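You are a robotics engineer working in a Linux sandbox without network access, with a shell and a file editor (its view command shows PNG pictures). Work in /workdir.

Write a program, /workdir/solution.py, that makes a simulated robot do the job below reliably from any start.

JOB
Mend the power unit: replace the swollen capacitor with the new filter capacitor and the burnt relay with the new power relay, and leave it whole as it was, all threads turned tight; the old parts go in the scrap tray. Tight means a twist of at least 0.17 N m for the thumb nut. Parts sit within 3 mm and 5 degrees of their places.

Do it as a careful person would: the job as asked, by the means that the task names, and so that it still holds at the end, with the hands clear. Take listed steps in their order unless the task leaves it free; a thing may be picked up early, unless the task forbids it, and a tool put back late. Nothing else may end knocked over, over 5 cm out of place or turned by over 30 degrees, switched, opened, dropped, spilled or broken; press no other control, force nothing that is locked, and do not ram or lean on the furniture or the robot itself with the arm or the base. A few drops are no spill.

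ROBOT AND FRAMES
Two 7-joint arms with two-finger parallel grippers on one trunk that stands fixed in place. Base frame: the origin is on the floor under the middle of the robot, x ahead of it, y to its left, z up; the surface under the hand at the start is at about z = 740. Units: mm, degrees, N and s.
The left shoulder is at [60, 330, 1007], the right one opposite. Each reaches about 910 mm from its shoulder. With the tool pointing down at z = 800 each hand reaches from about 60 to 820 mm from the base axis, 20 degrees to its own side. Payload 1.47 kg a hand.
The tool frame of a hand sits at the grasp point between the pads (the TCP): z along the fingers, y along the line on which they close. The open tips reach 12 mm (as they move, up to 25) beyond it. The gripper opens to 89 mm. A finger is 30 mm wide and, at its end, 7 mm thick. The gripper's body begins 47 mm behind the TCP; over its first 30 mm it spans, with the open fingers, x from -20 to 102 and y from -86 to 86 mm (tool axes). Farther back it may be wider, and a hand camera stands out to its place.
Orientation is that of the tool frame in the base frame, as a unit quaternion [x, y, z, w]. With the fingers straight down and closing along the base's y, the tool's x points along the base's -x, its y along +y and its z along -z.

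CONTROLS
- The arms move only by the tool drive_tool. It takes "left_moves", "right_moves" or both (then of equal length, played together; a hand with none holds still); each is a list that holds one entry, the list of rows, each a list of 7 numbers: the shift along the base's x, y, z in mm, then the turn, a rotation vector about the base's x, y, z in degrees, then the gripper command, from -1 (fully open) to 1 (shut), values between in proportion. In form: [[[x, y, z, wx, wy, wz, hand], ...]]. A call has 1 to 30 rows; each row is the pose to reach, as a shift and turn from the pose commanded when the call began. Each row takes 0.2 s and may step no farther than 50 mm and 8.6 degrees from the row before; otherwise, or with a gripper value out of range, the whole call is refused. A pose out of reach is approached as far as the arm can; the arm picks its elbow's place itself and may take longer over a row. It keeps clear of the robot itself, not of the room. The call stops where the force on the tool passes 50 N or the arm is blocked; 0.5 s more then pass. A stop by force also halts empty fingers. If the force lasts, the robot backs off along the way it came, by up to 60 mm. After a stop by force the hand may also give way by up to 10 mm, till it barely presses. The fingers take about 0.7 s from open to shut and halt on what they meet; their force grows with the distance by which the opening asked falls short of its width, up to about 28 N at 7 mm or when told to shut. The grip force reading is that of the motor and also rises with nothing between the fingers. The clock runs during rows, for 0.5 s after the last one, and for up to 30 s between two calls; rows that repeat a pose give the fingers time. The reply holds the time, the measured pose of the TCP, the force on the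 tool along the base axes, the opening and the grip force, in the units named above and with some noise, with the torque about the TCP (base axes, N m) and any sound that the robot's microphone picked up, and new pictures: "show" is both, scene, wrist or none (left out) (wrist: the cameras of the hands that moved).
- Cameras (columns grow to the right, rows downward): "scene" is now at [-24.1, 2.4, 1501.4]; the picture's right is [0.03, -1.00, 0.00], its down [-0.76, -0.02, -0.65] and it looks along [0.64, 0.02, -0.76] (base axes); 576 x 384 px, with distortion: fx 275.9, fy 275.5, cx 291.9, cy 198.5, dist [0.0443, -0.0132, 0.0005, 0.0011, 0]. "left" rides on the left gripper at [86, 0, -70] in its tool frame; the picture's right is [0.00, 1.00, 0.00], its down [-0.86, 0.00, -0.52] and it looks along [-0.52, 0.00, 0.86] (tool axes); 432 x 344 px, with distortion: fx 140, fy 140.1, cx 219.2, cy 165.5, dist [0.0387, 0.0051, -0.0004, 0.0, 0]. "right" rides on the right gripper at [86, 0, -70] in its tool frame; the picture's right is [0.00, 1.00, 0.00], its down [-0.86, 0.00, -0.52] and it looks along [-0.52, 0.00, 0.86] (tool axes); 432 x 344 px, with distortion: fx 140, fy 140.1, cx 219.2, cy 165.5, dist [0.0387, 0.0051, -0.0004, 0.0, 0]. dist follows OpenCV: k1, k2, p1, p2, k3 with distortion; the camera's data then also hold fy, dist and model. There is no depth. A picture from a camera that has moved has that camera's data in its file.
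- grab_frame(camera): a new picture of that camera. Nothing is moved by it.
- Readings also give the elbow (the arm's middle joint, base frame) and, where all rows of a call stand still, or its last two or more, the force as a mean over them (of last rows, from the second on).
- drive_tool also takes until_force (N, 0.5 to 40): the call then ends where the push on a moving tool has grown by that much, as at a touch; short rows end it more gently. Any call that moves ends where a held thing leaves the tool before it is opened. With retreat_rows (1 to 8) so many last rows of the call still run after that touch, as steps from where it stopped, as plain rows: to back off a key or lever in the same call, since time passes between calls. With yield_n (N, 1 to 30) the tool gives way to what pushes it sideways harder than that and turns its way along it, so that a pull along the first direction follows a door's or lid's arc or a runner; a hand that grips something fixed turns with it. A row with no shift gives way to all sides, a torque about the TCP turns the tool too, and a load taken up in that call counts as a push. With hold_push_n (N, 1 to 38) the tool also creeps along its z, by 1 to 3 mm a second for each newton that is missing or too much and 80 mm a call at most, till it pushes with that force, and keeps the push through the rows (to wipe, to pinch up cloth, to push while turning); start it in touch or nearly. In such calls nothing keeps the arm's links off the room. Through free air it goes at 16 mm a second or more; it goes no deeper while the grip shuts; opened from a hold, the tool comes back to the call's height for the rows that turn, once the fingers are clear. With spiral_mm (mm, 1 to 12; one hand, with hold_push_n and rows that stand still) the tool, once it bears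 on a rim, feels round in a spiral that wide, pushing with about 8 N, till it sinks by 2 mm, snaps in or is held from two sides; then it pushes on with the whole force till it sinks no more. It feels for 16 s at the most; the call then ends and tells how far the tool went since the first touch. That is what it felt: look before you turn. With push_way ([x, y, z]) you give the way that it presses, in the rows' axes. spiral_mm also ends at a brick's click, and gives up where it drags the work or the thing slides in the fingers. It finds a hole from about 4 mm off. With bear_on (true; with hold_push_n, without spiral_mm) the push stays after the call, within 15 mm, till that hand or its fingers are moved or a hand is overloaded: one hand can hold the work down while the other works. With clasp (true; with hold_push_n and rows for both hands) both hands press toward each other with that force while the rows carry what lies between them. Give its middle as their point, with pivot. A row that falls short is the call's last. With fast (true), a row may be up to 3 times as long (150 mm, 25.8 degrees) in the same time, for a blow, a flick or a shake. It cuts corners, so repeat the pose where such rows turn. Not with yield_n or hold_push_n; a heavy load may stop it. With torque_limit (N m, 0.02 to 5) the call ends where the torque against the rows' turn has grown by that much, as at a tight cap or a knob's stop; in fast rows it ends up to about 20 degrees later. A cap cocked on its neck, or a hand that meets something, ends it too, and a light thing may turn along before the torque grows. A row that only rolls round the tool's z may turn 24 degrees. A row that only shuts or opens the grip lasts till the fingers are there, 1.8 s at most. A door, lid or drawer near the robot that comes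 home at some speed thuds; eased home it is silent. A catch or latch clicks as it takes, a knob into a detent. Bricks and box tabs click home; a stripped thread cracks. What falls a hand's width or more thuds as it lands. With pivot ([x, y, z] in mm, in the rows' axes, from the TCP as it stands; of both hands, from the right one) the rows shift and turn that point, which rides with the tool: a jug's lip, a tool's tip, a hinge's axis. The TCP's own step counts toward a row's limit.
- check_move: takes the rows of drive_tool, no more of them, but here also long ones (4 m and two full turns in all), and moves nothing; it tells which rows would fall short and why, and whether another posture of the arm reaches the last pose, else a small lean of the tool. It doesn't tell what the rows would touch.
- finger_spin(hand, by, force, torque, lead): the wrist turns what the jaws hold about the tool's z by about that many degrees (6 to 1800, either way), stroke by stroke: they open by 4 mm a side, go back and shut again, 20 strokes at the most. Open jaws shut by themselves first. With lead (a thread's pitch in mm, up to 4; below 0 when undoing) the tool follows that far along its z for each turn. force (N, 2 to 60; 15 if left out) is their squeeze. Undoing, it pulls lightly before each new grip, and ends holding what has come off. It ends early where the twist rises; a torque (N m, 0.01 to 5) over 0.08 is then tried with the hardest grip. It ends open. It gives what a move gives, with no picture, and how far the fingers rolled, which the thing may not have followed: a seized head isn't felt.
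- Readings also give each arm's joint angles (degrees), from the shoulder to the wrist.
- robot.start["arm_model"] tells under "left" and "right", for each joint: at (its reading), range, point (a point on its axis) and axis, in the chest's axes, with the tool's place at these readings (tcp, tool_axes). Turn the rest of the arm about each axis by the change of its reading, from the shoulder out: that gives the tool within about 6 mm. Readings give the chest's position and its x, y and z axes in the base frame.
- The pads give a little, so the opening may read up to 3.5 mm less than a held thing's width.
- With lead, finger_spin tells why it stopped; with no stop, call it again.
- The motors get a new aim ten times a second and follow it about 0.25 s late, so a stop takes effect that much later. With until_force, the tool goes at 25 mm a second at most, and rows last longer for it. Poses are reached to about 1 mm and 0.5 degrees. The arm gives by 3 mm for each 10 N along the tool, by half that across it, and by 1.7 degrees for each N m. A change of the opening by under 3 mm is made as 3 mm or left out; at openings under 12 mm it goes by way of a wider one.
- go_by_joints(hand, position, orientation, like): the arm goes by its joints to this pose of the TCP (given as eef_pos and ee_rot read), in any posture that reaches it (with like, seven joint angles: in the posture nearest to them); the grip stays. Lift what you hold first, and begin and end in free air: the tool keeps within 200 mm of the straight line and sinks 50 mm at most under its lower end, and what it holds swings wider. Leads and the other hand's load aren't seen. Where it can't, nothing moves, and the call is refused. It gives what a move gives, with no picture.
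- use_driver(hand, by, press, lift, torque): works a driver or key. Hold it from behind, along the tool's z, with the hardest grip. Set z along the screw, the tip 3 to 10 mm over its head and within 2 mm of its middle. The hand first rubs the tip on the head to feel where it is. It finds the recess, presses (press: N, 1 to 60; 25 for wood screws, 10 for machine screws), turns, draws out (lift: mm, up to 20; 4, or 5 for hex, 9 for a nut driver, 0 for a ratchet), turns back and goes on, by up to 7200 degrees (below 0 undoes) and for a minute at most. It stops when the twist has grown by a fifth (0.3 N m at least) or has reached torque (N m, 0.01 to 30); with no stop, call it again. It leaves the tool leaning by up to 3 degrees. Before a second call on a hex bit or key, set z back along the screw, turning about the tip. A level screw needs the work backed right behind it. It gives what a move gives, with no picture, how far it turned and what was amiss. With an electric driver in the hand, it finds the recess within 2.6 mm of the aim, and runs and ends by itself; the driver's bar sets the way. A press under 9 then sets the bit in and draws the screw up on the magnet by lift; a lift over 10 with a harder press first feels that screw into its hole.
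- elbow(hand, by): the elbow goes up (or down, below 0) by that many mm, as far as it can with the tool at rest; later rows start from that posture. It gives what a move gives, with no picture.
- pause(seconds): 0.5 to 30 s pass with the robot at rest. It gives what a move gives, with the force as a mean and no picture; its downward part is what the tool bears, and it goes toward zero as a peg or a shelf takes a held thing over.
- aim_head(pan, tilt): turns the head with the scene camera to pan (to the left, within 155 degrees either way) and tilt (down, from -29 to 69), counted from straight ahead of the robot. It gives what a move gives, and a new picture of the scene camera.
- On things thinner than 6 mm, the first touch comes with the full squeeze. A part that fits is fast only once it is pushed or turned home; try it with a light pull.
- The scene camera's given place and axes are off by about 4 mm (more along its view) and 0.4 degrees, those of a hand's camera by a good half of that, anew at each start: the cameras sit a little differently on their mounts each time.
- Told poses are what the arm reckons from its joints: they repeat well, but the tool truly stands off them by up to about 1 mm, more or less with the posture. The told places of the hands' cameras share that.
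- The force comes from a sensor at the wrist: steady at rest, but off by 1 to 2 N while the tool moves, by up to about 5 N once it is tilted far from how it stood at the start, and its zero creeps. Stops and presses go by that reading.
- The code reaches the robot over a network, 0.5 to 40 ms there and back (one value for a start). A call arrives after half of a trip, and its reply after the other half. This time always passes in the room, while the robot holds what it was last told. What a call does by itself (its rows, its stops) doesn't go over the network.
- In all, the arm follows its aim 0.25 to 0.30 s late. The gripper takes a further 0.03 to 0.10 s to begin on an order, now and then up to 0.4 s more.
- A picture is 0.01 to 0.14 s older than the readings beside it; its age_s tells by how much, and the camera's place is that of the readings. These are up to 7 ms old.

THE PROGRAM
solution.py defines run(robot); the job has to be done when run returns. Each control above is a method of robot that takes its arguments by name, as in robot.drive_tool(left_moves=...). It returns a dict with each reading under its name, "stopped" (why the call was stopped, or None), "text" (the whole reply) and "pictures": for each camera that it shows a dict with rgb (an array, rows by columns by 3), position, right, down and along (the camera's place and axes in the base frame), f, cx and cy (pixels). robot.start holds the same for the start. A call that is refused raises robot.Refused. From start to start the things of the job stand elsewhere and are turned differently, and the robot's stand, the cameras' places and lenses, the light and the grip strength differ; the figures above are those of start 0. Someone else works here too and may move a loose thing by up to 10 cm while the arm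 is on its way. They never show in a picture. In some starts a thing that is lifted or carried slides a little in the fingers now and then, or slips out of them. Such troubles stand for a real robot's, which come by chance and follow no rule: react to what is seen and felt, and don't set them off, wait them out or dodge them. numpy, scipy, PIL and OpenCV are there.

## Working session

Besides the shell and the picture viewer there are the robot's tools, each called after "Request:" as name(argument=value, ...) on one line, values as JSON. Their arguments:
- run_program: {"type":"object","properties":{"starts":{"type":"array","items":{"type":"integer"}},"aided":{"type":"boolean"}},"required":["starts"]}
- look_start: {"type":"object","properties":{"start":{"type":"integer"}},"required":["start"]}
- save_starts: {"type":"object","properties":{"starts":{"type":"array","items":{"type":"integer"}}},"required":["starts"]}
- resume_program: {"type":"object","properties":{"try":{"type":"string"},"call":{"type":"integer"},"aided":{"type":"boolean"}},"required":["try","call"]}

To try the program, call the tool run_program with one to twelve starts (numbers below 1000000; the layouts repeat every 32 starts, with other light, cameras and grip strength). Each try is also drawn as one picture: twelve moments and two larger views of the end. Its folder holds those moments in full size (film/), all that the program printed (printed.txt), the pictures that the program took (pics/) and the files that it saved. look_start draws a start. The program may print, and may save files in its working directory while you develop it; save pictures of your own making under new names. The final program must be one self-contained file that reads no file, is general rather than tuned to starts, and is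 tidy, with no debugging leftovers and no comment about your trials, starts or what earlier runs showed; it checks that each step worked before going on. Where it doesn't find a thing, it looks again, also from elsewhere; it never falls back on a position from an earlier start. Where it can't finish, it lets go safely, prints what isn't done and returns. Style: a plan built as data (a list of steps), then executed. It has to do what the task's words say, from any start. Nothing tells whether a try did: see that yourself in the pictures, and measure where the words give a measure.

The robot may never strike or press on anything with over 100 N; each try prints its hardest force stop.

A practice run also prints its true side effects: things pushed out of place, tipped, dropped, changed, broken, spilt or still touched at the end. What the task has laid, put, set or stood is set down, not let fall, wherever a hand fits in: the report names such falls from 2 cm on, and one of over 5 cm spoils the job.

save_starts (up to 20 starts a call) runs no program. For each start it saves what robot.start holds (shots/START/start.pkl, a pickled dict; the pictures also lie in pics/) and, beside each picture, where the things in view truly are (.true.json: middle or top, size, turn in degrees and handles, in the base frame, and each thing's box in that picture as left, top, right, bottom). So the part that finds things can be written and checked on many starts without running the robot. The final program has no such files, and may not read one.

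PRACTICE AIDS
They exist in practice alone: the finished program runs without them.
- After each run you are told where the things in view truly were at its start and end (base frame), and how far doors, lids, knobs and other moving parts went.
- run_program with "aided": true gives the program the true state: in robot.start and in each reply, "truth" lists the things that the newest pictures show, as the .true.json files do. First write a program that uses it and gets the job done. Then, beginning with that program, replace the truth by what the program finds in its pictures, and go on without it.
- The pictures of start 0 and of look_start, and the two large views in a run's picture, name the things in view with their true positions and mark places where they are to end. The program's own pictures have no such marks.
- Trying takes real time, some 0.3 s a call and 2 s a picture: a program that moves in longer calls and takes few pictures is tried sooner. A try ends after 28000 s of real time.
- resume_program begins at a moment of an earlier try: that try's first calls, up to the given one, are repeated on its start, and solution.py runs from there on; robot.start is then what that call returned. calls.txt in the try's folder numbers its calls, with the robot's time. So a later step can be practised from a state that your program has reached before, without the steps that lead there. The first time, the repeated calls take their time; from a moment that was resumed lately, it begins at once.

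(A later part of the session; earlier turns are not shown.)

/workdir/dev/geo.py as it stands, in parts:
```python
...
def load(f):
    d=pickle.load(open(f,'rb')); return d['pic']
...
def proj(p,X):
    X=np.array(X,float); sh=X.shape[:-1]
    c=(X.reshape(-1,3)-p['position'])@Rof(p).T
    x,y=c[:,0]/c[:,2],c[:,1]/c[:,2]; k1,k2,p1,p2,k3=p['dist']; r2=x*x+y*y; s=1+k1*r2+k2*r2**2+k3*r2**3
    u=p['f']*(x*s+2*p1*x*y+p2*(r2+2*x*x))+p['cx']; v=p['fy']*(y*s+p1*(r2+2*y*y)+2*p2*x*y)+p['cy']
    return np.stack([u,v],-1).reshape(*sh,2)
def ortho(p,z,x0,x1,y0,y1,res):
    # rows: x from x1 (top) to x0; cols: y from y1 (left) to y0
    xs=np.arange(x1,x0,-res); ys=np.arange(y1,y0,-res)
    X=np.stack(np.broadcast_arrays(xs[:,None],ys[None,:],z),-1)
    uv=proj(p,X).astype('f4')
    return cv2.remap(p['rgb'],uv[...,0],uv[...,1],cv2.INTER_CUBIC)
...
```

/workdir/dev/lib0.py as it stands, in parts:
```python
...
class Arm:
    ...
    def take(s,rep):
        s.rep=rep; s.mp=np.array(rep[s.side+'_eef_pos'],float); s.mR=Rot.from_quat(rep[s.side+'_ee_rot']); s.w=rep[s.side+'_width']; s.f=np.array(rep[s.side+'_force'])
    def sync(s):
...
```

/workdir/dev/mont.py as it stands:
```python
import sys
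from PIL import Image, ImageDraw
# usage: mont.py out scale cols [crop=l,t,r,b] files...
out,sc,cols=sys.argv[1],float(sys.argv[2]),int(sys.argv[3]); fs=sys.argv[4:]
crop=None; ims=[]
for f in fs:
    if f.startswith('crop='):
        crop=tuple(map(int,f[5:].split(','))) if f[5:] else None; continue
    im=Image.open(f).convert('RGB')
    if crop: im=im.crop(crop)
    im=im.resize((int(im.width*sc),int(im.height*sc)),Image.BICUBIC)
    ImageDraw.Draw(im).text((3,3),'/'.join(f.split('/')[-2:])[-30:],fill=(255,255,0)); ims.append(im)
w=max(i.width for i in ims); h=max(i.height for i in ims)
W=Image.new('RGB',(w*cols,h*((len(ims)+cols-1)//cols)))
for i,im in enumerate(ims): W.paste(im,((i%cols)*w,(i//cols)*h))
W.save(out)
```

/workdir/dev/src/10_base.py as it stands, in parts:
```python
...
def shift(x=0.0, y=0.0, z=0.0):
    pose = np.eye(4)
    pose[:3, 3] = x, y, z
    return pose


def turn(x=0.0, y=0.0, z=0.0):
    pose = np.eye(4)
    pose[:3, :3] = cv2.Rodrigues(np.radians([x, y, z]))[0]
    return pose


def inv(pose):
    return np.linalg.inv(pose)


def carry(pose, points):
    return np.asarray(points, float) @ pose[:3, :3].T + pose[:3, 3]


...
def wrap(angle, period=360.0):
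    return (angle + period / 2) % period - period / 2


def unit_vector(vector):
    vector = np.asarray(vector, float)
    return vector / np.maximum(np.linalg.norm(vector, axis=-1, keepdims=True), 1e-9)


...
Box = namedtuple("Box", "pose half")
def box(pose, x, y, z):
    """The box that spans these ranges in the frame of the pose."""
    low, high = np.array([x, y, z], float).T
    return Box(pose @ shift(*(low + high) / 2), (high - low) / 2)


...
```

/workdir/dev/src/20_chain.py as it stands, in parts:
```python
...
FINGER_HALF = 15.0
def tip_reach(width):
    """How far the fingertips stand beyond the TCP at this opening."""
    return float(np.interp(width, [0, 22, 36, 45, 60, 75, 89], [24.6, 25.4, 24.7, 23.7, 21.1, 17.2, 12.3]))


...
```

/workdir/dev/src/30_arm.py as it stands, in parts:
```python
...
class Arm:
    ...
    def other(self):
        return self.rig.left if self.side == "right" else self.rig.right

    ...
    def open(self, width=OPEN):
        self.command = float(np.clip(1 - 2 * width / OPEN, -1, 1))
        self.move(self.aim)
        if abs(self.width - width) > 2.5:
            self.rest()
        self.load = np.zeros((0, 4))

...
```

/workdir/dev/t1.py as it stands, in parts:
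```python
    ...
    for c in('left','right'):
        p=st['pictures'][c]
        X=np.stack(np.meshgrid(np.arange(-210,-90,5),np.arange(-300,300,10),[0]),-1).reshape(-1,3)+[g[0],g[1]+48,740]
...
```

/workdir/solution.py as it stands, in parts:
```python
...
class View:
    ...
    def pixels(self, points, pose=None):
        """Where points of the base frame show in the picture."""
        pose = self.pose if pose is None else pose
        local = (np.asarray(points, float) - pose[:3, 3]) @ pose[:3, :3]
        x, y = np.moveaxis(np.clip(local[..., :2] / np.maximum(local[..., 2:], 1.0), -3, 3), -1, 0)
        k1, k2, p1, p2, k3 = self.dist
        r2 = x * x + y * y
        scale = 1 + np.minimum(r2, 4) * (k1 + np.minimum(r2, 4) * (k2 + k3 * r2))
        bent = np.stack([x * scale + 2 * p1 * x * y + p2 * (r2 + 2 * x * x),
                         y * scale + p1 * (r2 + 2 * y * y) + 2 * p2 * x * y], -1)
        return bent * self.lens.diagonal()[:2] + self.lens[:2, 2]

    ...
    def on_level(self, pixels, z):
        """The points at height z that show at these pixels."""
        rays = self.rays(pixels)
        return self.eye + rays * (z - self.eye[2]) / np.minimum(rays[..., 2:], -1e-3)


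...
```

View /workdir/v/m.png

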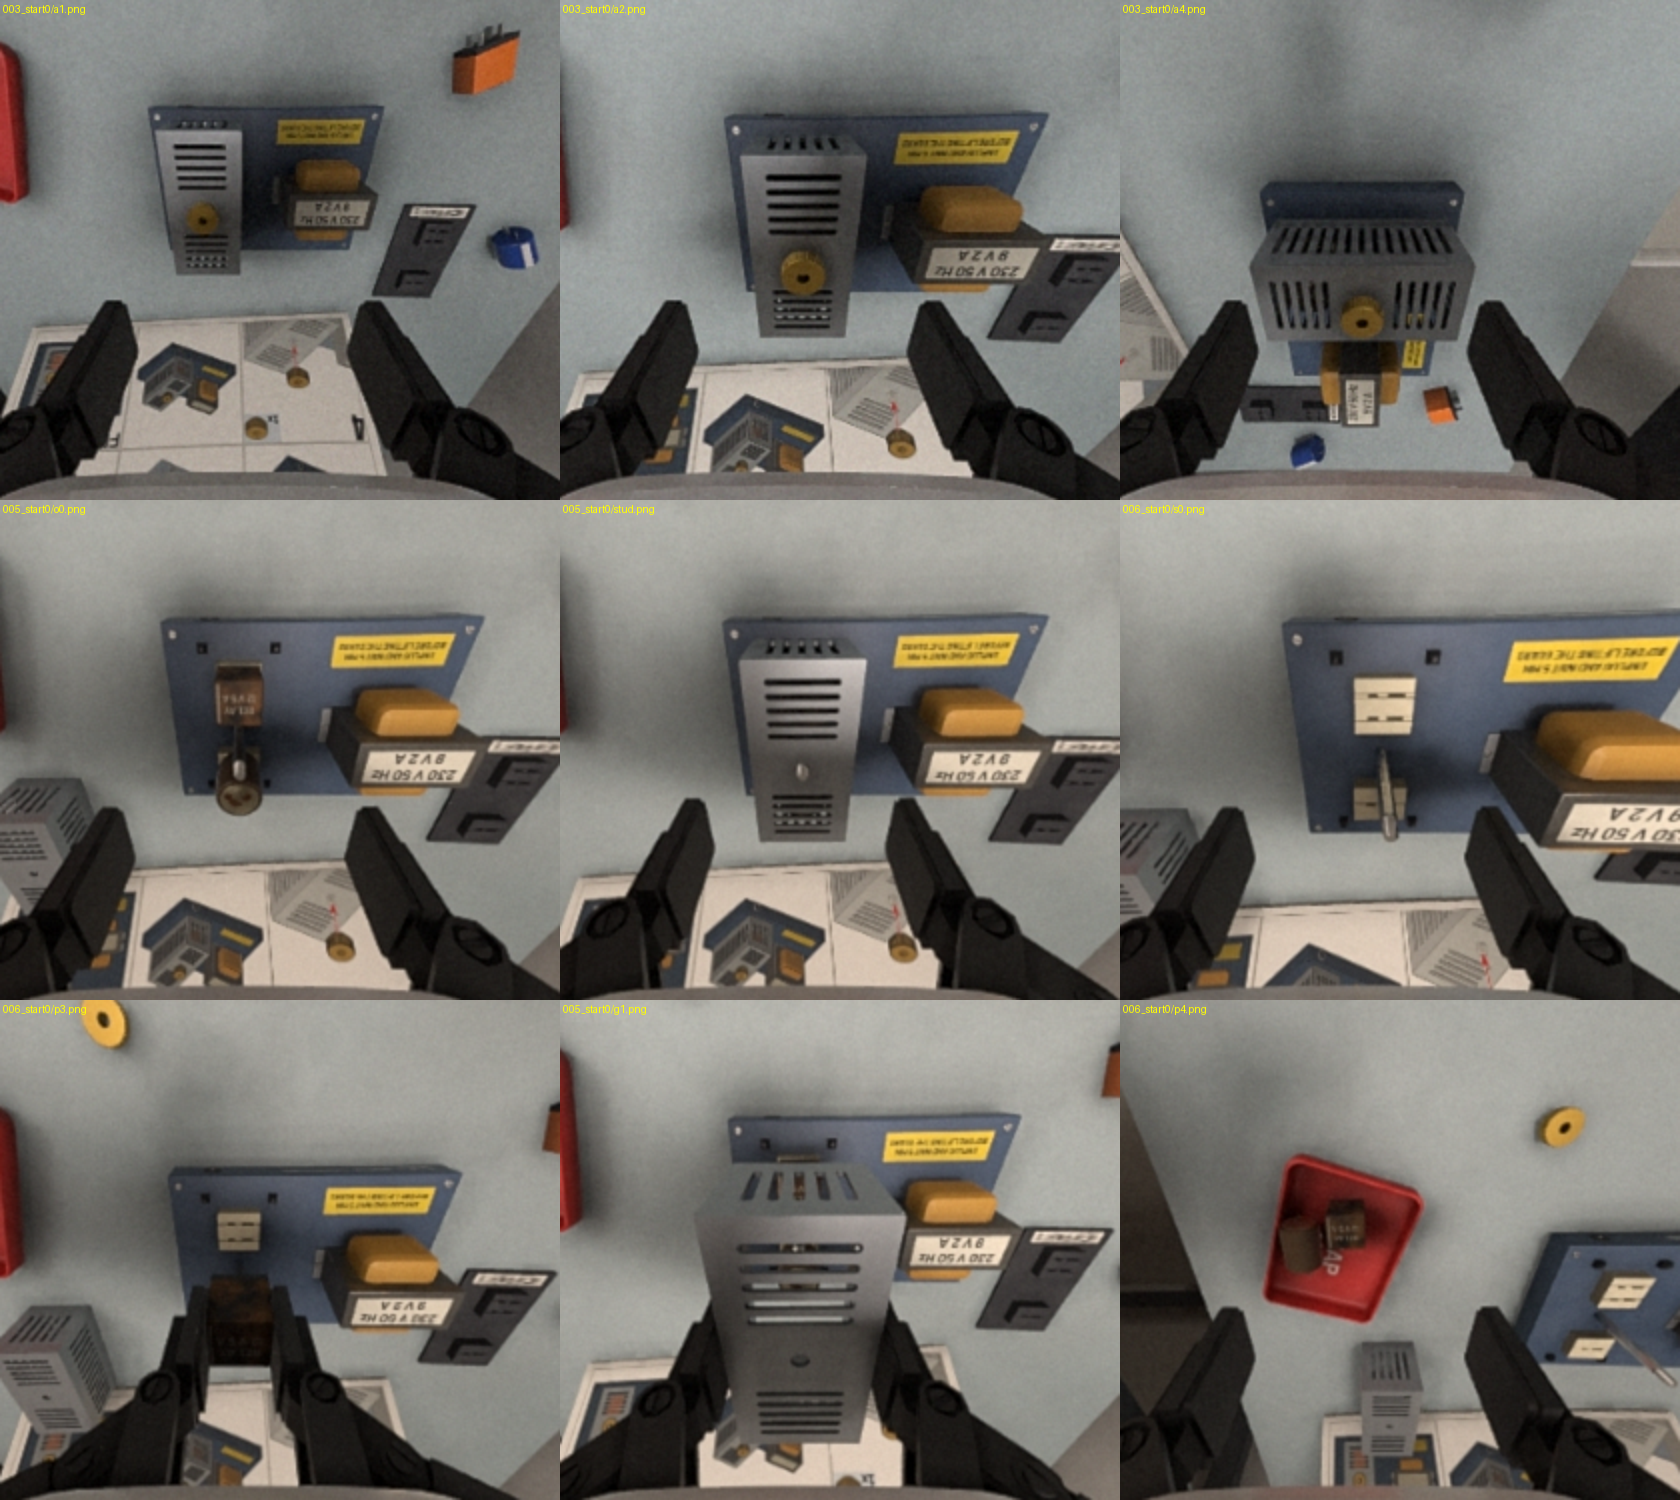

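```bash
cd /workdir && cat > dev/truth.py <<'E'
import json,pickle,numpy as np
def start(s): return pickle.load(open(f'/workdir/shots/{s}/start.pkl','rb'))
def truth(s): return {t['name']:t for c in('scene','left','right') for t in json.load(open(f'/workdir/shots/{s}/pics/000_{c}.true.json'))['things']}
def unit_xy(s): return np.array(truth(s)['vented guard']['centre'][:2])+[0,48]
E
python3 - <<'E'
import sys; sys.path.insert(0,'dev')
from truth import *
names=set()
for s in range(32):
    T=truth(s); u=unit_xy(s); names|=set(T)
    f=lambda n: '%5d %4d z%3d yaw%5d t%3d'%(*(np.array(T[n]['centre'][:2])-u),T[n]['centre'][2],T[n]['yaw'],T[n]['tilt']) if n in T else ' '*28
    print('%2d'%s,u,'C',f('filter capacitor'),'| R',f('power relay'),'| T',f('scrap tray')[:10])
print(names)
E
```

```text
 0 [615.  80.] C    68  269 z755 yaw -145 t 90 | R   -95  165 z753 yaw -159 t 90 | T   -57 -261
 1 [665. 130.] C  -135   11 z755 yaw  -57 t 90 | R     8  146 z753 yaw  155 t 90 | T    25 -217
 2 [665.  80.] C  -120  -28 z755 yaw  151 t 90 | R  -141  175 z753 yaw  -87 t 90 | T   -12 -262
 3 [665.  80.] C    -3  269 z755 yaw -135 t 90 | R   117  138 z753 yaw  -53 t 90 | T   -49 -242
 4 [665.  80.] C   -94  127 z755 yaw  178 t 90 | R  -142  226 z753 yaw  -55 t 90 | T    35 -264
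 5 [665.  80.] C  -127  134 z755 yaw  153 t 90 | R   118  108 z753 yaw -166 t 90 | T   -51 -233
 6 [665.  80.] C   -59  182 z755 yaw   11 t 90 | R  -138   15 z753 yaw   68 t 90 | T   -37 -227
 7 [615.  80.] C  -132  105 z755 yaw   99 t 90 | R   111   62 z753 yaw -126 t 90 | T    18 -247
 8 [665.  80.] C  -123   26 z755 yaw  -28 t 90 | R  -116  141 z753 yaw   58 t 90 | T           
 9 [665. 130.] C  -110  331 z755 yaw  102 t 90 | R  -174   63 z753 yaw  137 t 90 | T   -15 -219
10 [665.  80.] C   -10  125 z755 yaw  -13 t 90 | R  -130   67 z753 yaw  126 t 90 | T    78 -228
11 [665.  80.] C  -181  164 z755 yaw  177 t 90 | R    56  150 z753 yaw   51 t 90 | T    19 -179
12 [665.  80.] C    35  251 z755 yaw   11 t 90 | R  -126  152 z753 yaw   58 t 90 | T           
13 [615. 130.] C   110  144 z755 yaw   -4 t 90 | R  -169  -12 z753 yaw -123 t 90 | T   -64 -171
14 [665. 130.] C   -39  277 z755 yaw  -47 t 90 | R   105  132 z753 yaw  -54 t 90 | T     7 -195
15 [665.  80.] C  -128  162 z755 yaw  115 t 90 | R    81  134 z755 yaw  -50 t 90 | T    10 -211
16 [665.  80.] C  -139   68 z755 yaw -153 t 90 | R   -39  154 z756 yaw  -82 t 95 | T   -88 -190
17 [615. 130.] C  -128  -28 z755 yaw -160 t 90 | R   122   72 z753 yaw -106 t 90 | T    16 -235
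18 [615.  80.] C    -6  188 z755 yaw  -92 t 90 | R   141  174 z753 yaw   59 t 90 | T    -1 -221
19 [615. 130.] C  -132   32 z755 yaw   15 t 90 | R  -136  -57 z753 yaw  -54 t 90 | T   -72 -203
20 [615. 130.] C  -117  154 z755 yaw  -60 t 90 | R    41  184 z753 yaw  -39 t 90 | T   -41 -257
21 [615. 180.] C   107  -29 z755 yaw   62 t 90 | R    80  171 z753 yaw   91 t 90 | T    22 -190
22 [665. 130.] C    90  200 z755 yaw   81 t 90 | R  -185   83 z753 yaw   73 t 90 | T    57 -196
23 [615. 130.] C   -54  265 z755 yaw  117 t 90 | R   -21  140 z753 yaw   -5 t 90 | T    49 -257
24 [665.  80.] C    31  123 z755 yaw  112 t 90 | R  -163   67 z753 yaw -106 t 90 | T   -16 -217
25 [665.  80.] C  -119  207 z755 yaw -155 t 90 | R   153  155 z753 yaw   27 t 90 | T   -22 -217
26 [615. 130.] C    35  125 z755 yaw  119 t 90 | R   181  178 z753 yaw  149 t 90 | T    28 -212
27 [615.  80.] C   116   -6 z755 yaw -150 t 90 | R   -15  195 z758 yaw  -56 t 90 | T   -77 -171
28 [615.  80.] C  -104   87 z755 yaw  163 t 90 | R  -111  154 z753 yaw    5 t 90 | T   -26 -183
29 [615.  80.] C  -136  128 z755 yaw  107 t 90 | R    63  305 z753 yaw   63 t 90 | T    -7 -191
30 [665.  80.] C  -116   98 z755 yaw   14 t 90 | R   118  125 z753 yaw   54 t 90 | T    -8 -218
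31 [665.  80.] C     2  194 z755 yaw  147 t 90 | R  -104  276 z753 yaw  136 t 90 | T   -56 -207
{'power unit', 'power relay', 'psu scrap', 'scrap tray', 'microfibre cloth', 'filter capacitor', 'spares holder', 'vented guard', 'thumb nut', 'burnt relay'}
```

```bash
cd /workdir && python3 - <<'E'
import sys; sys.path.insert(0,'dev')
from truth import *; from geo import *
ims=[]
for s in range(32):
    u=unit_xy(s); p=start(s)['pictures']['left']
    im=ortho(p,740,u[0]-240,u[0]+300,u[1]-330,u[1]+390,2.6).copy()
    im=cv2.convertScaleAbs(im,alpha=1.2)
    r=int((300-185)/2.6); cv2.line(im,(0,r),(20,r),(255,255,0))
    cv2.putText(im,str(s),(3,200),0,0.5,(255,255,0)); ims.append(im)
ims+= [ims[0]*0]*4
cv2.imwrite('v/m.png',np.vstack([np.hstack(ims[i:i+6]) for i in range(0,36,6)])[...,::-1])
E
```

```text
(no output)
```

View /workdir/v/m.png

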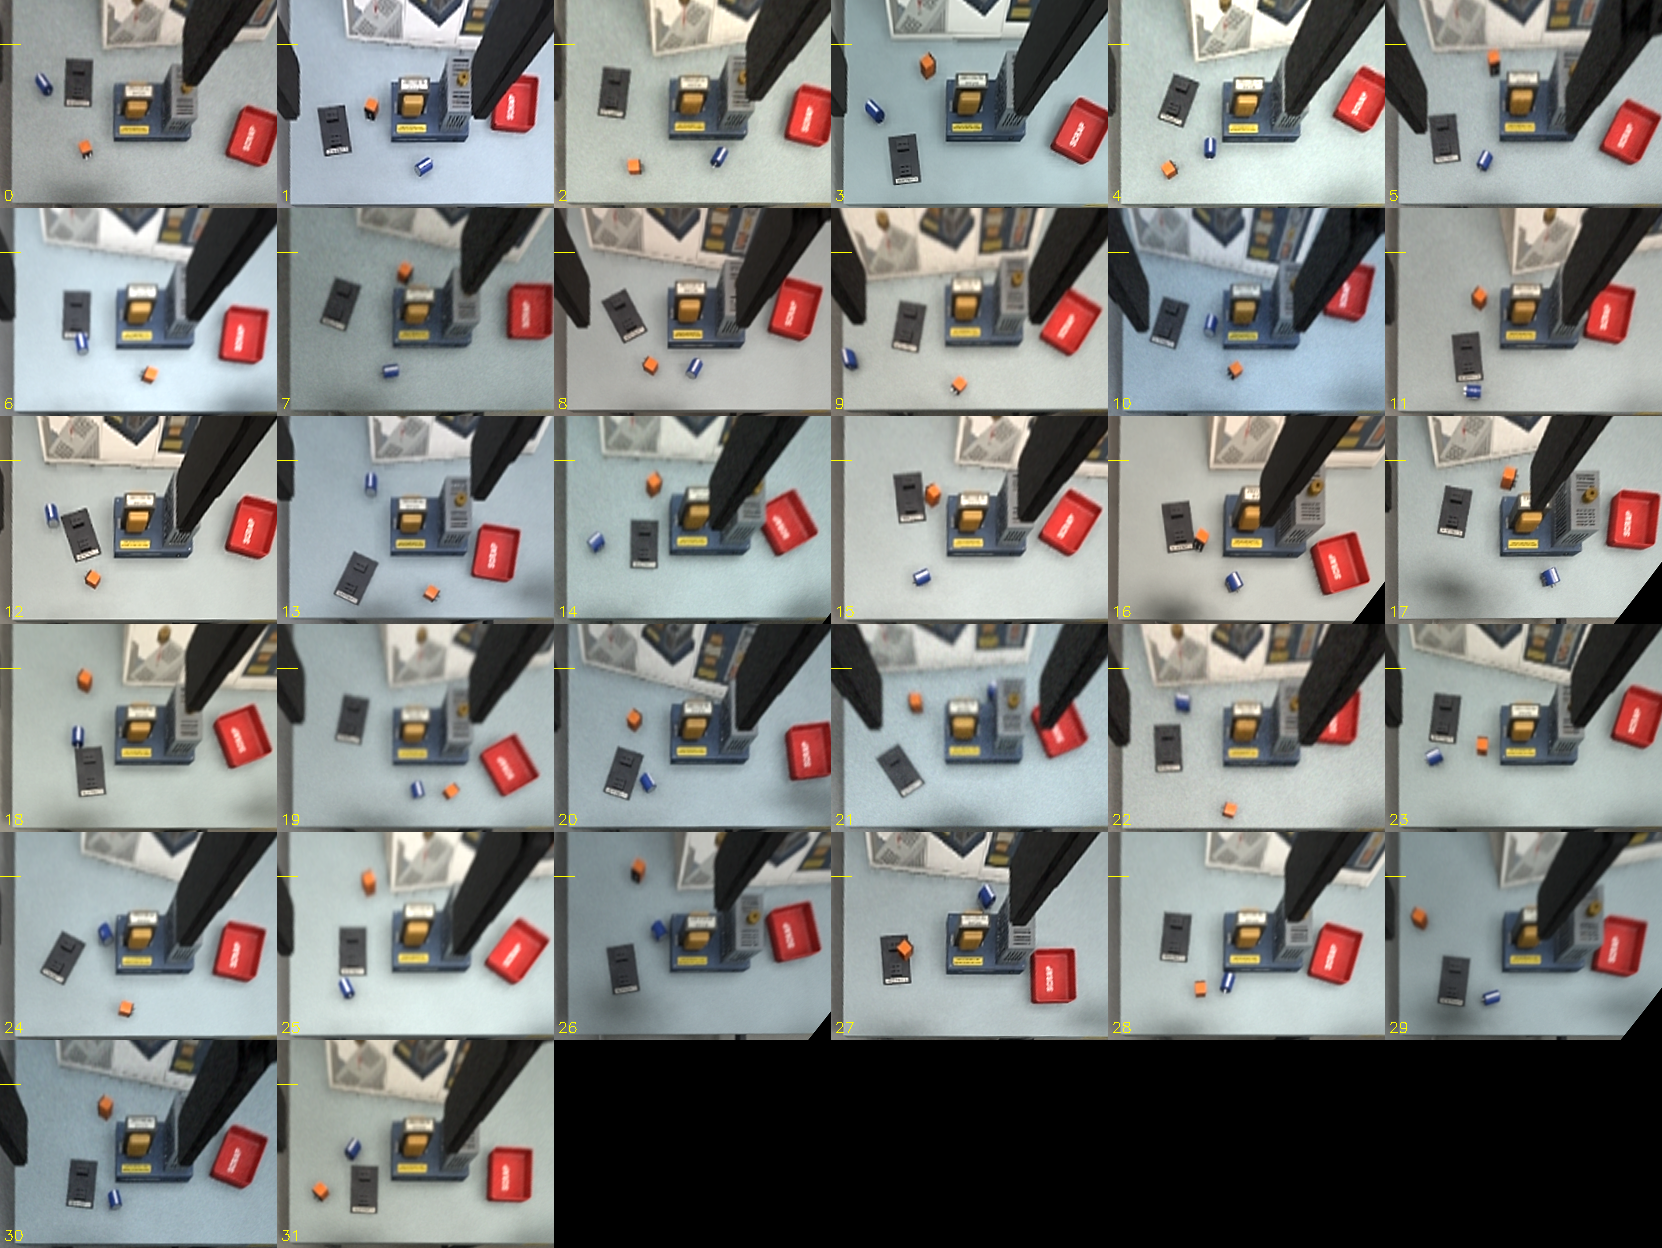

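```bash
cd /workdir && python3 dev/mont.py v/m.png 1.45 2 runs/003_start0/a_scene.png runs/004_start0/room1.png runs/003_start0/d1.png runs/010_start0/x.png
```

```text
(no output)
```

View /workdir/v/m.png

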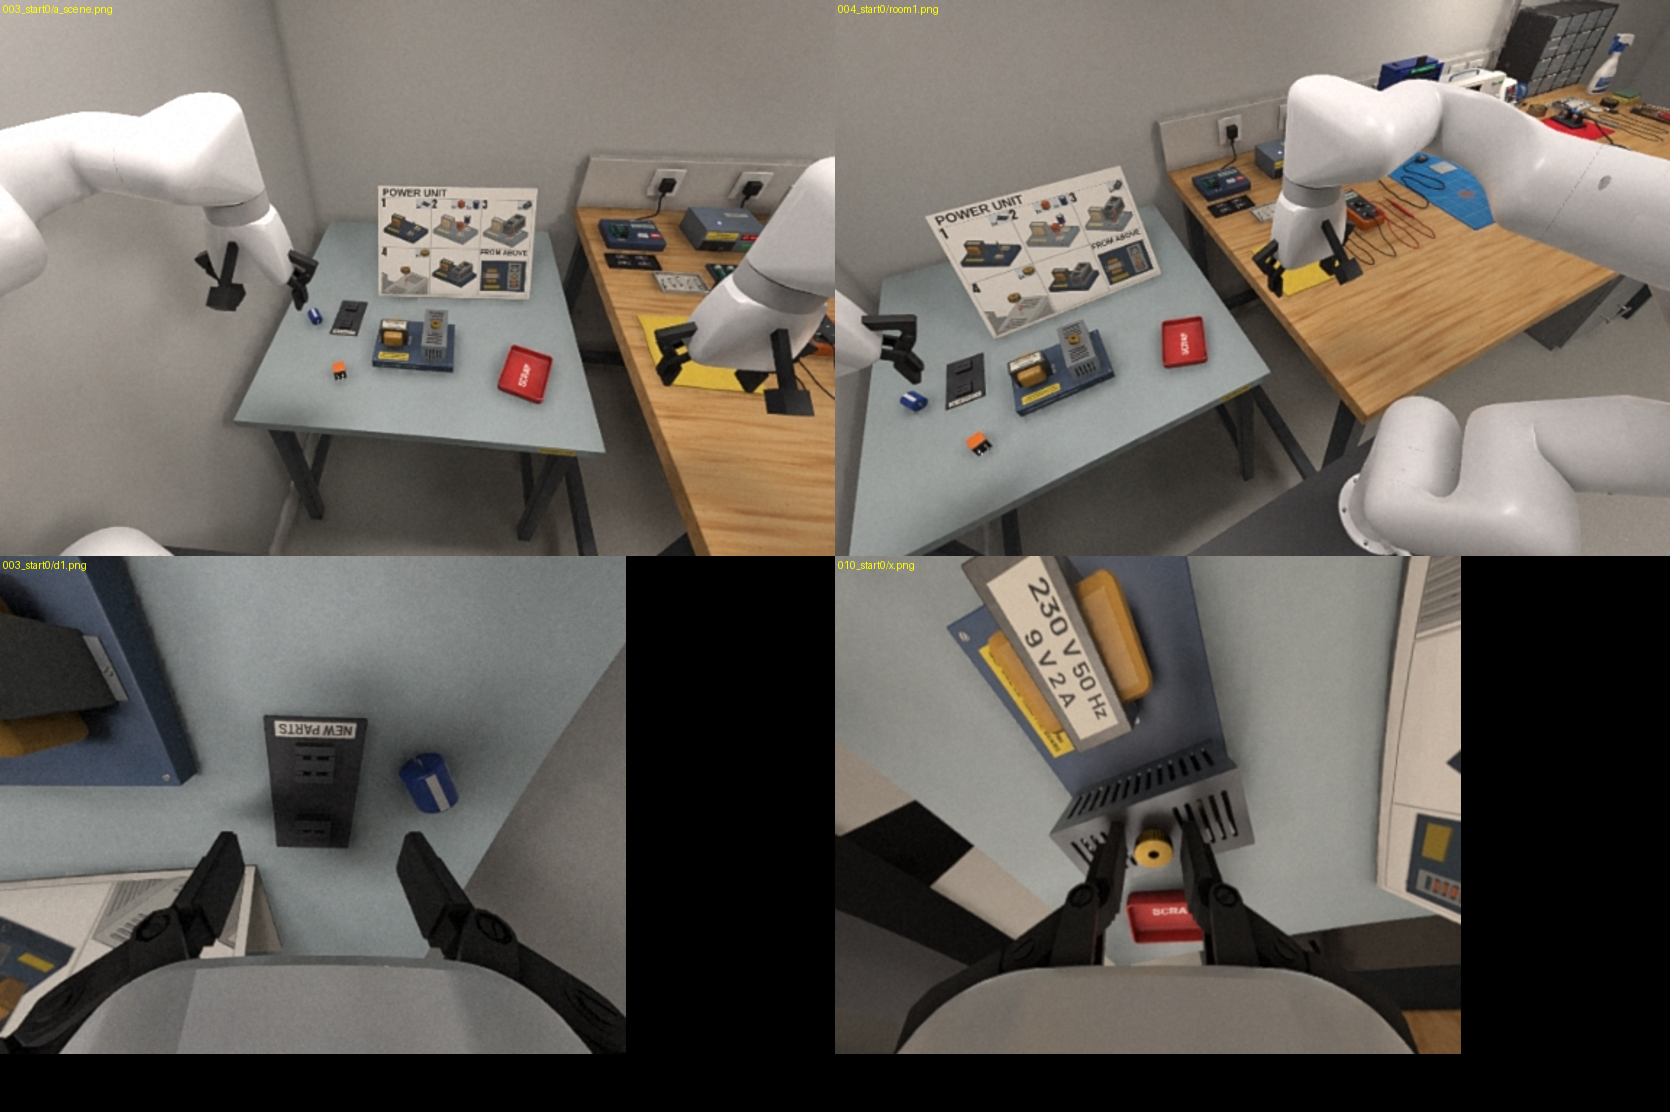

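```bash
cd /workdir && python3 - <<'E'
import sys; sys.path.insert(0,'dev')
from geo import *
from scipy.optimize import least_squares
a=load('runs/003_start0/a_scene.pkl'); b=load('runs/004_start0/room1.pkl')
A=(np.array([[378.5,186],[538,188],[378.5,297],[529,300]])+.5)/1.45-.5
B=(np.array([[926-835,216],[1120-835,166.5],[995-835,338],[1162-835,276]])+.5)/1.45-.5
def pts(v):
    x,y,yaw,w,L,lean=v; c,s=np.cos(yaw),np.sin(yaw)
    loc=np.array([[L*np.sin(lean),w/2,L*np.cos(lean)],[L*np.sin(lean),-w/2,L*np.cos(lean)],[0,w/2,0],[0,-w/2,0]])
    return loc@np.array([[c,s,0],[-s,c,0],[0,0,1]])+[x,y,740]
r=least_squares(lambda v:np.r_[(proj(a,pts(v))-A).ravel(),(proj(b,pts(v))-B).ravel()],[800,0,0,400,280,.3])
print(r.x,np.degrees(r.x[[2,5]]),r.fun.round(1),pts(r.x))
E
```

```text
[ 8.05570266e+02 -4.78752598e+00  4.26663073e-02  4.19160384e+02
  3.02523852e+02  5.20967377e-01] [ 2.44459934 29.84923196] [ 0.3 -0.7 -0.   0.   0.4 -1.2 -0.2 -0.1  0.2  0.5  0.3 -0.1  0.   1.5
 -0.3 -0.3] [[ 947.06592962  211.02433559 1002.39046421]
 [ 964.94452982 -207.75458355 1002.39046421]
 [ 796.63096622  204.60193359  740.        ]
 [ 814.50956641 -214.17698554  740.        ]]
```

```bash
cd /workdir
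cat > dev/src/22_shapes.py <<'E'
# ---------------------------------------------------------------- shapes

class Shape:
    """What a camera sees of a thing.

    edges: rows of (point, direction, normal of one face, normal of the other face).
    spots: rows of (point, normal times area), each with the name of its colour.
    solids: boxes that hide what lies behind them.
    """

    def __init__(self, edges, spots, colours, solids=()):
        self.edges, self.spots = np.reshape(edges, (-1, 4, 3)), np.reshape(spots, (-1, 2, 3))
        self.colours, self.solids = np.array(colours, str), list(solids)

    def __add__(self, other):
        return Shape(np.vstack([self.edges, other.edges]), np.vstack([self.spots, other.spots]),
                     np.r_[self.colours, other.colours], self.solids + other.solids)

    def placed(self, pose):
        edges, spots = self.edges @ pose[:3, :3].T, self.spots @ pose[:3, :3].T
        edges[:, 0] += pose[:3, 3]
        spots[:, 0] += pose[:3, 3]
        return Shape(edges, spots, self.colours, [Box(pose @ place, half) for place, half in self.solids])

    @property
    def middle(self):
        return self.edges[:, 0].mean(0)


def rectangle(x, y):
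    return np.array([[x[0], y[0]], [x[1], y[0]], [x[1], y[1]], [x[0], y[1]]], float)


def square(half):
    return rectangle((-half, half), (-half, half))


def circle(radius, count=36):
    angles = np.linspace(0, 2 * np.pi, count, endpoint=False)
    return radius * np.c_[np.cos(angles), np.sin(angles)]


def shares(length, step):
    count = max(1, round(length / step))
    return (np.arange(count) + 0.5) / count


def line(start, end, normal, other=(0, 0, 0), step=2.5):
    """An edge between faces with these normals; with one normal, a border painted on that face."""
    start, way = np.array(start, float), np.subtract(end, start)
    return Shape([[start + share * way, unit_vector(way), normal, other]
                  for share in shares(np.linalg.norm(way), step)], [], [])


def face(outline, z, colour, up=1.0, step=2.5):
    """The spots of a level face."""
    low, size = outline.min(0), np.ptp(outline, axis=0)
    grid = [low + size * (a, b) for a in shares(size[0], step) for b in shares(size[1], step)]
    spots = [[(*point, z), (0, 0, up * size.prod() / len(grid))] for point in grid
             if colour and cv2.pointPolygonTest(outline.astype(np.float32), tuple(point), False) > 0]
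    return Shape([], spots, [colour] * len(spots))


def patch(outline, z, colour, step=2.5):
    """A level patch of colour with its border."""
    borders = (line((*a, z), (*b, z), (0, 0, 1), step=step) for a, b in zip(outline, np.roll(outline, -1, 0)))
    return sum(borders, face(outline, z, colour, step=1.5 * step))


def prism(outline, z, side=None, top=None, bottom=None, step=2.5, rims=(0, 1)):
    """An upright solid with these colours; rims tells which of the lower and the upper rim show as edges."""
    shape = face(outline, z[1], top, 1.0, 1.5 * step) + face(outline, z[0], bottom, -1.0, 1.5 * step)
    ends = np.roll(outline, -1, 0)
    normals = unit_vector(np.c_[(ends - outline)[:, ::-1] * (1, -1), np.zeros(len(ends))])
    for a, b, normal, before in zip(outline, ends, normals, np.roll(normals, 1, 0)):
        shape += line((*a, z[0]), (*a, z[1]), normal, before, step)
        for rim in rims:
            shape += line((*a, z[rim]), (*b, z[rim]), normal, (0, 0, 2 * rim - 1), step)
        wide, high = np.linalg.norm(b - a), z[1] - z[0]
        grid = [(*(a + (b - a) * s), z[0] + high * t) for s in shares(wide, 2 * step) for t in shares(high, 2 * step)]
        if side:
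            shape += Shape([], [[point, normal * wide * high / len(grid)] for point in grid], [side] * len(grid))
    return shape


def solid(x, y, z):
    return Shape([], [], [], [box(np.eye(4), x, y, z)])


def corners(of):
    signs = np.array([[x, y, z] for x in (-1, 1) for y in (-1, 1) for z in (-1, 1)])
    return carry(of.pose, signs * of.half)


def hidden(points, eye, boxes):
    """Which points lie behind one of the boxes."""
    behind = np.zeros(len(points), bool)
    for pose, half in boxes:
        start = (eye - pose[:3, 3]) @ pose[:3, :3]
        way = (points - eye) @ pose[:3, :3] + 1e-9
        cuts = np.stack([(0.6 - half - start) / way, (half - 0.6 - start) / way])
        behind |= np.maximum(cuts.min(0).max(1), 0) < np.minimum(cuts.max(0).min(1), 1)
    return behind


E
cat > dev/src/25_view.py <<'E'
# ---------------------------------------------------------------- pictures

NOMINAL_MOUNT = shift(86, 0, -70) @ turn(y=-31.12) @ turn(z=90)

# Hue (middle, half width), and the ranges of saturation and of brightness against the picture's highlights.
COLOURS = {
    "table": ((195, 60), (0.02, 0.25), (0.45, 9)),
    "slate": ((218, 20), (0.28, 0.68), (0.12, 1.0)),
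    "blue": ((226, 18), (0.50, 9), (0.12, 9)),
    "orange": ((20, 9), (0.50, 9), (0.28, 9)),
    "red": ((0, 11), (0.55, 9), (0.22, 9)),
    "yellow": ((52, 12), (0.45, 9), (0.40, 9)),
    "brass": ((40, 11), (0.48, 9), (0.25, 9)),
    "brown": ((28, 22), (0.22, 0.85), (-9, 0.45)),
    "grey": ((0, 999), (-9, 0.16), (0.2, 0.85)),
    "white": ((40, 999), (-9, 0.25), (0.8, 9)),
    "black": ((0, 999), (-9, 9), (-9, 0.26)),
}


def ramp(value, width):
    return np.clip(0.5 + value / width, 0, 1)


class View:
    """A hand camera's picture and the camera's pose (x right, y down, z along the view)."""

    def __init__(self, picture, tool, width, mount):
        rgb = np.asarray(picture["rgb"], np.float32)
        body = rgb[-34:, 170:270].mean((0, 1))
        rgb = rgb * (body.mean() / body)
        self.rgb = rgb / np.percentile(rgb[:260].max(-1), 88)
        self.lens = np.array([[picture["f"], 0, picture["cx"]], [0, picture.get("fy", picture["f"]), picture["cy"]],
                              [0, 0, 1]])
        self.dist = np.array(picture.get("dist", np.zeros(5)), float)
        self.tool, self.width, self.pose = tool, width, tool @ mount
        self.eye = self.pose[:3, 3]
        self.hsv = cv2.cvtColor(cv2.GaussianBlur(self.rgb, (0, 0), 0.7), cv2.COLOR_RGB2HSV)
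        self.clear = np.zeros(rgb.shape[:2], np.float32)
        self.clear[2:-2, 2:-2] = 1
        self.maps = {}

    def pixels(self, points):
        """Where points of the base frame show in the picture."""
        local = (np.asarray(points, float) - self.eye) @ self.pose[:3, :3]
        x, y = np.moveaxis(np.clip(local[..., :2] / np.maximum(local[..., 2:], 1e-3), -3, 3), -1, 0)
        k1, k2, p1, p2, k3 = self.dist
        r2 = x * x + y * y
        scale = 1 + np.minimum(r2, 4) * (k1 + np.minimum(r2, 4) * (k2 + k3 * np.minimum(r2, 4)))
        bent = np.stack([x * scale + 2 * p1 * x * y + p2 * (r2 + 2 * x * x),
                         y * scale + p1 * (r2 + 2 * y * y) + 2 * p2 * x * y], -1)
        return bent * self.lens.diagonal()[:2] + self.lens[:2, 2]

    def on_level(self, pixels, z):
        """The points at height z that show at these pixels."""
        pixels = np.asarray(pixels, float)
        straight = cv2.undistortPoints(pixels.reshape(-1, 1, 2), self.lens, self.dist).reshape(pixels.shape)
        rays = np.concatenate([straight, np.ones_like(straight[..., :1])], -1) @ self.pose[:3, :3].T
        return self.eye + rays * (z - self.eye[2]) / np.minimum(rays[..., 2:], -1e-3)

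    def cover(self, points):
        """Mark the part of the picture that a thing with these corners hides."""
        hull = cv2.convexHull(np.round(self.pixels(points)).astype(np.int32))
        cv2.fillConvexPoly(self.clear, hull, 0)
        cv2.polylines(self.clear, [hull], True, 0, 2)
        self.maps = {}
        return self

    def cover_hand(self):
        tip, half = tip_reach(self.width), self.width / 2
        for side in (-1, 1):
            pad = [(0, 0), (7.5, 0), (0, 46), (15, 46)]
            link = [(2, 34), (20, 34), (2, 66), (86 - half, tip + 62)]
            for outline in (pad, link):
                self.cover(carry(self.tool, [(x, side * (half + out), tip - back)
                                             for out, back in outline for x in (-FINGER_HALF, FINGER_HALF)]))
        return self.cover(carry(self.tool, [(x, y, -50) for x in (0, 56) for y in (-70, 70)]))

    def colour(self, name):
        """For each pixel 1 where it has that colour, -1 where it hasn't, and 0 where it is hidden."""
        if name not in self.maps:
            (hue, hues), (pale, rich), (dim, bright) = COLOURS[name]
            h, s, v = np.moveaxis(self.hsv, -1, 0)
            match = (ramp(hues - np.abs(wrap(h - hue)), 6) * ramp(s - pale, 0.04 + 0.15 * max(pale, 0))
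                     * ramp(rich - s, 0.08) * ramp(v - dim, 0.1) * ramp(bright - v, 0.12))
            self.maps[name] = ((2 * match - 1) * self.clear).astype(np.float32)
        return self.maps[name]

    @staticmethod
    def read(image, pixels, method=cv2.INTER_LINEAR):
        """The image's values at pixels given as a table of rows and columns."""
        return cv2.remap(image, pixels.astype(np.float32), None, method, borderMode=cv2.BORDER_CONSTANT)


# ---------------------------------------------------------------- fitting shapes to pictures

LEVEL = np.eye(4)


def nudged(pose, pivot, axes, nudges):
    """The pose after each row of nudges: a shift along the axes and a turn about them at the pivot."""
    nudges, pivot, axes = np.atleast_2d(nudges), carry(pose, pivot), axes[:3, :3]
    turns = Rot.from_rotvec(nudges[:, 3:] @ axes.T, degrees=True).as_matrix()
    poses = np.tile(np.eye(4), (len(nudges), 1, 1))
    poses[:, :3, :3] = turns @ pose[:3, :3]
    poses[:, :3, 3] = pivot + nudges[:, :3] @ axes.T + turns @ (pose[:3, 3] - pivot)
    return poses


def likeness(shape, poses, views):
    """How well the shape's colours agree with the pictures at each pose, from -1 to 1."""
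    poses = np.reshape(poses, (-1, 4, 4))
    turns = poses[:, :3, :3].transpose(0, 2, 1)
    points, normals = shape.spots[:, 0] @ turns + poses[:, None, :3, 3], shape.spots[:, 1] @ turns
    score, total = np.zeros(len(poses)), np.zeros(len(poses))
    for view in views:
        toward = view.eye - points
        areas = np.maximum(np.sum(normals * toward, -1), 0) / np.sum(toward * toward, -1) ** 1.5
        if shape.solids:
            areas *= ~hidden(shape.spots[:, 0], carry(inv(poses[0]), view.eye), shape.solids)
        pixels = view.pixels(points)
        for name in np.unique(shape.colours):
            chosen = shape.colours == name
            score += np.sum(areas[:, chosen] * view.read(view.colour(name), pixels[:, chosen]), 1)
        total += np.sum(areas * (0.4 + 0.6 * view.read(view.clear, pixels)), 1)
    return score / np.maximum(total, 1e-9)


def seek(shape, pose, views, spread, axes=LEVEL, rounds=9, count=140):
    """Search round a pose for the one where the colours agree best. Gives it and its likeness."""
    random, spread = np.random.default_rng(1), np.array(spread, float)
    middle, reach = np.zeros(6), spread
    for _ in range(rounds):
        nudges = np.vstack([middle, middle + reach * random.normal(size=(count, 6))])
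        far = np.sum((nudges / np.maximum(spread, 1e-9)) ** 2, 1)
        scores = likeness(shape, nudged(pose, shape.middle, axes, nudges), views) - 0.002 * far
        best = nudges[np.argsort(-scores)[:count // 12]]
        middle, reach = best[:count // 30].mean(0), 0.3 * reach + 0.8 * best.std(0)
    found = nudged(pose, shape.middle, axes, middle)[0]
    return found, likeness(shape, found, views)[0]


def edge_offsets(shape, pose, view, reach):
    """The shape's points on edges in sight, their normals in the picture, and where the picture has an edge."""
    eye = carry(inv(pose), view.eye)
    points, ways, first, second = np.moveaxis(shape.edges, 1, 0)
    facing = [np.sum(normal * unit_vector(eye - points), 1) > 0 for normal in (first, second)]
    crease = np.sum(first * second, 1) < 0.7
    shown = ((facing[0] ^ facing[1]) | (facing[0] & crease)) & ~hidden(points, eye, shape.solids)
    pixels = view.pixels(carry(pose, points))
    shown &= view.read(view.clear, pixels[None])[0] > 0.9
    points, pixels = points[shown], pixels[shown]
    if not shown.any():
        return points, pixels, np.zeros(0), np.zeros(0)
    along = unit_vector(view.pixels(carry(pose, points + 0.5 * ways[shown])) - pixels)
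    across = along[:, ::-1] * (1, -1)
    steps = np.arange(-reach - 1, reach + 1.01, 0.5)
    scan = pixels[:, None] + steps[:, None] * across[:, None]
    profile = sum(view.read(view.rgb, scan + side * along[:, None], cv2.INTER_CUBIC) for side in (-1, 0, 1)) / 3
    profile = cv2.GaussianBlur(profile, (5, 1), 1.0, borderType=cv2.BORDER_REPLICATE)
    slope = np.linalg.norm(profile[:, 2:] - profile[:, :-2], axis=-1)
    before, here, after = slope[:, :-2], slope[:, 1:-1], slope[:, 2:]
    peaks = here * (here >= before) * (here > after)
    rows, best = np.arange(len(points)), np.argmax(peaks * np.exp(-(steps[2:-2] / reach) ** 2), 1)
    bend = np.minimum(before + after - 2 * here, -1e-6)[rows, best]
    offsets = steps[2:-2][best] + np.clip(0.25 * (before - after)[rows, best] / bend, -0.25, 0.25)
    return points, across, offsets, peaks[rows, best] ** 2 / (peaks[rows, best] ** 2 + 0.05 ** 2)


def snap(shape, pose, views, spread, axes=LEVEL, reaches=(3, 3, 2, 2, 1.5, 1.5, 1.5)):
    """Move a nearly right pose till the shape's edges lie on the pictures'. Gives it and the share that do."""
    nudge, share = np.zeros(6), 0.0
    prior = 1 / np.maximum(spread, 1e-3) ** 2
    for reach in reaches:
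        poses = nudged(pose, shape.middle, axes, nudge + np.vstack([np.zeros(6), 0.01 * np.eye(6)]))
        rows = []
        for view in views:
            points, across, offsets, trust = edge_offsets(shape, poses[0], view, reach)
            pixels = view.pixels([carry(each, points) for each in poses])
            rows.append(np.c_[np.sum((pixels[1:] - pixels[0]) * across, -1).T / 0.01, offsets, trust])
        rows = np.vstack(rows)
        slopes, offsets, trust, step = rows[:, :6], rows[:, 6], rows[:, 7], np.zeros(6)
        for scale in (0.6 * reach, 0.35 * reach, 0.3 * reach):
            weights = trust / (1 + ((offsets - slopes @ step) / scale) ** 2) ** 2
            step = np.linalg.solve(slopes.T * weights @ slopes + np.diag(prior),
                                   slopes.T @ (weights * offsets) - prior * nudge)
        nudge += step
        share = np.sum(trust * (np.abs(offsets - slopes @ step) < 0.75)) / max(len(trust), 20)
    return nudged(pose, shape.middle, axes, nudge)[0], share


E
cat > dev/vis.py <<'E'
# dev helpers: load the program's source and draw fits
import sys,glob,pickle,numpy as np,cv2
sys.path.insert(0,'/workdir/dev')
from truth import *
for f in sorted(glob.glob('/workdir/dev/src/*.py')): exec(compile(open(f).read(),f,'exec'))
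np.set_printoptions(precision=2,suppress=True,linewidth=200)
def tool_of(st,side):
    T=shift(*st[side+'_eef_pos']); T[:3,:3]=Rot.from_quat(st[side+'_ee_rot']).as_matrix(); return T
def start_view(s,side,mount=None):
    st=start(s); return View(st['pictures'][side],tool_of(st,side),st[side+'_width'],NOMINAL_MOUNT if mount is None else mount)
def draw(view,items,size=70,sc=5,centre=None,text='',gamma=0.8,mask=False,image=None):
    """items: (shape,pose[,colour])"""
    c=view.pixels(carry(items[0][1],items[0][0].middle)) if centre is None else np.array(centre,float)
    w,h=(size,size) if np.isscalar(size) else size
    o=np.round(c-[w/2,h/2])
    M=np.array([[sc,0,-o[0]*sc+(sc-1)/2],[0,sc,-o[1]*sc+(sc-1)/2]])
    src=view.rgb if image is None else image
    if mask: src=src*(0.6+0.4*view.clear[...,None])+0.25*(1-view.clear[...,None])*[0,1,0]
    im=cv2.warpAffine((np.clip(src*0.8,0,1)**gamma*255).astype('u1'),M,(int(w*sc),int(h*sc)),flags=cv2.INTER_CUBIC)
    for it in items:
        shape,pose=it[:2]; col=it[2] if len(it)>2 else (0,255,0)
        pts,ac,off,tr=edge_offsets(shape,pose,view,1.5)
        if not len(pts): continue
        for p,a,d,t in zip(view.pixels(carry(pose,pts)),ac,off,tr):
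            q=M@[*p,1]; cv2.circle(im,(int(q[0]*16),int(q[1]*16)),14,col if abs(d)<0.75 and t>0.4 else (255,0,255),-1,cv2.LINE_AA,4)
    cv2.putText(im,text,(3,12),0,0.42,(255,255,0)); return im
def sheet(ims,cols,out='/workdir/v/m.png'):
    h=max(i.shape[0] for i in ims); w=max(i.shape[1] for i in ims)
    W=np.zeros((h*((len(ims)+cols-1)//cols),w*cols,3),'u1')
    for k,i in enumerate(ims): W[k//cols*h:k//cols*h+i.shape[0],k%cols*w:k%cols*w+i.shape[1]]=i
    cv2.imwrite(out,W[...,::-1])
E
cat > dev/t2.py <<'E'
from vis import *
import time
def fingers(width,a):
    tip,half=tip_reach(width),width/2
    sh=Shape([],[],[])
    for s in(-1,1):
        P=lambda x,out,back:(x,s*(half+out),tip-back)
        sh+=line(P(a[0],1,a[1]),P(a[0],6,a[1]),(1,0,0),step=0.7)
        sh+=line(P(15,a[2],3),P(15,a[3],30),(1,0,0),step=2)
        sh+=line(P(12,a[4],0),P(-10,a[5],0),(0,-s,0),step=2)
        sh+=line(P(a[6],0,3),P(a[7],0,36),(0,-s,0),step=2)
        sh+=face(rectangle((-15,15),(-40,0)),0,'black').placed(shift(0,s*half,tip)@turn(x=90)@turn(y=0 if s>0 else 180))
        sh+=face(rectangle((0,40),sorted((0,7*s))),0,'black',step=2).placed(shift(15,s*half,tip)@turn(y=90))
    return sh.placed(inv(NOMINAL_MOUNT))
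a=[15,0,7.5,9,0,0,-13,-13]
ims=[]
for s in range(4):
  for side in('left','right'):
    v=start_view(s,side); sh=fingers(v.width,a); t=time.time()
    p,l=seek(sh,v.pose,[v],(2,2,2,0,0,0),v.pose)
    p2,q=snap(sh,p,[v],(2,2,2,0,0,0),v.pose)
    print(s,side,(inv(v.pose)@p)[:3,3],l,(inv(v.pose)@p2)[:3,3],q,time.time()-t)
    ims.append(draw(v,[(sh,p2)],size=(220,90),sc=4,centre=(219,228),gamma=0.6))
sheet(ims,2)
E
cd dev && python3 t2.py
```

```text
0 left [ 1.57  0.79 -3.21] 0.8123501757226038 [ 1.37  0.39 -0.57] 0.9467976459612449 0.13264679908752441
0 right [ 0.65  1.66 -2.84] 0.9379727105944173 [ 0.18  2.67 -1.09] 0.7001982921113571 0.12026858329772949
1 left [-0.16 -0.07 -5.39] 0.7455435540525417 [-0.56 -0.82 -1.79] 0.7227227942397197 0.10051369667053223
1 right [-1.42 -0.07 -7.37] 0.9277500304686752 [-1.95  0.8  -6.28] 0.7735988290126746 0.12974977493286133
2 left [-0.02  2.17 -6.76] 0.7336189656374357 [-0.4   2.31 -4.46] 0.93138354520003 0.11115074157714844
2 right [-0.53 -0.03 -3.  ] 0.9467506853312146 [-0.7   0.42 -1.29] 0.7644862563659748 0.12442326545715332
3 left [ 1.11  1.22 -7.31] 0.8852503506341601 [ 0.92  1.5  -5.53] 0.833506333331267 0.11291909217834473
3 right [ 0.44  2.3  -2.  ] 0.9050258111409353 [-0.05  2.57 -0.57] 0.7530710499073999 0.12167596817016602
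```

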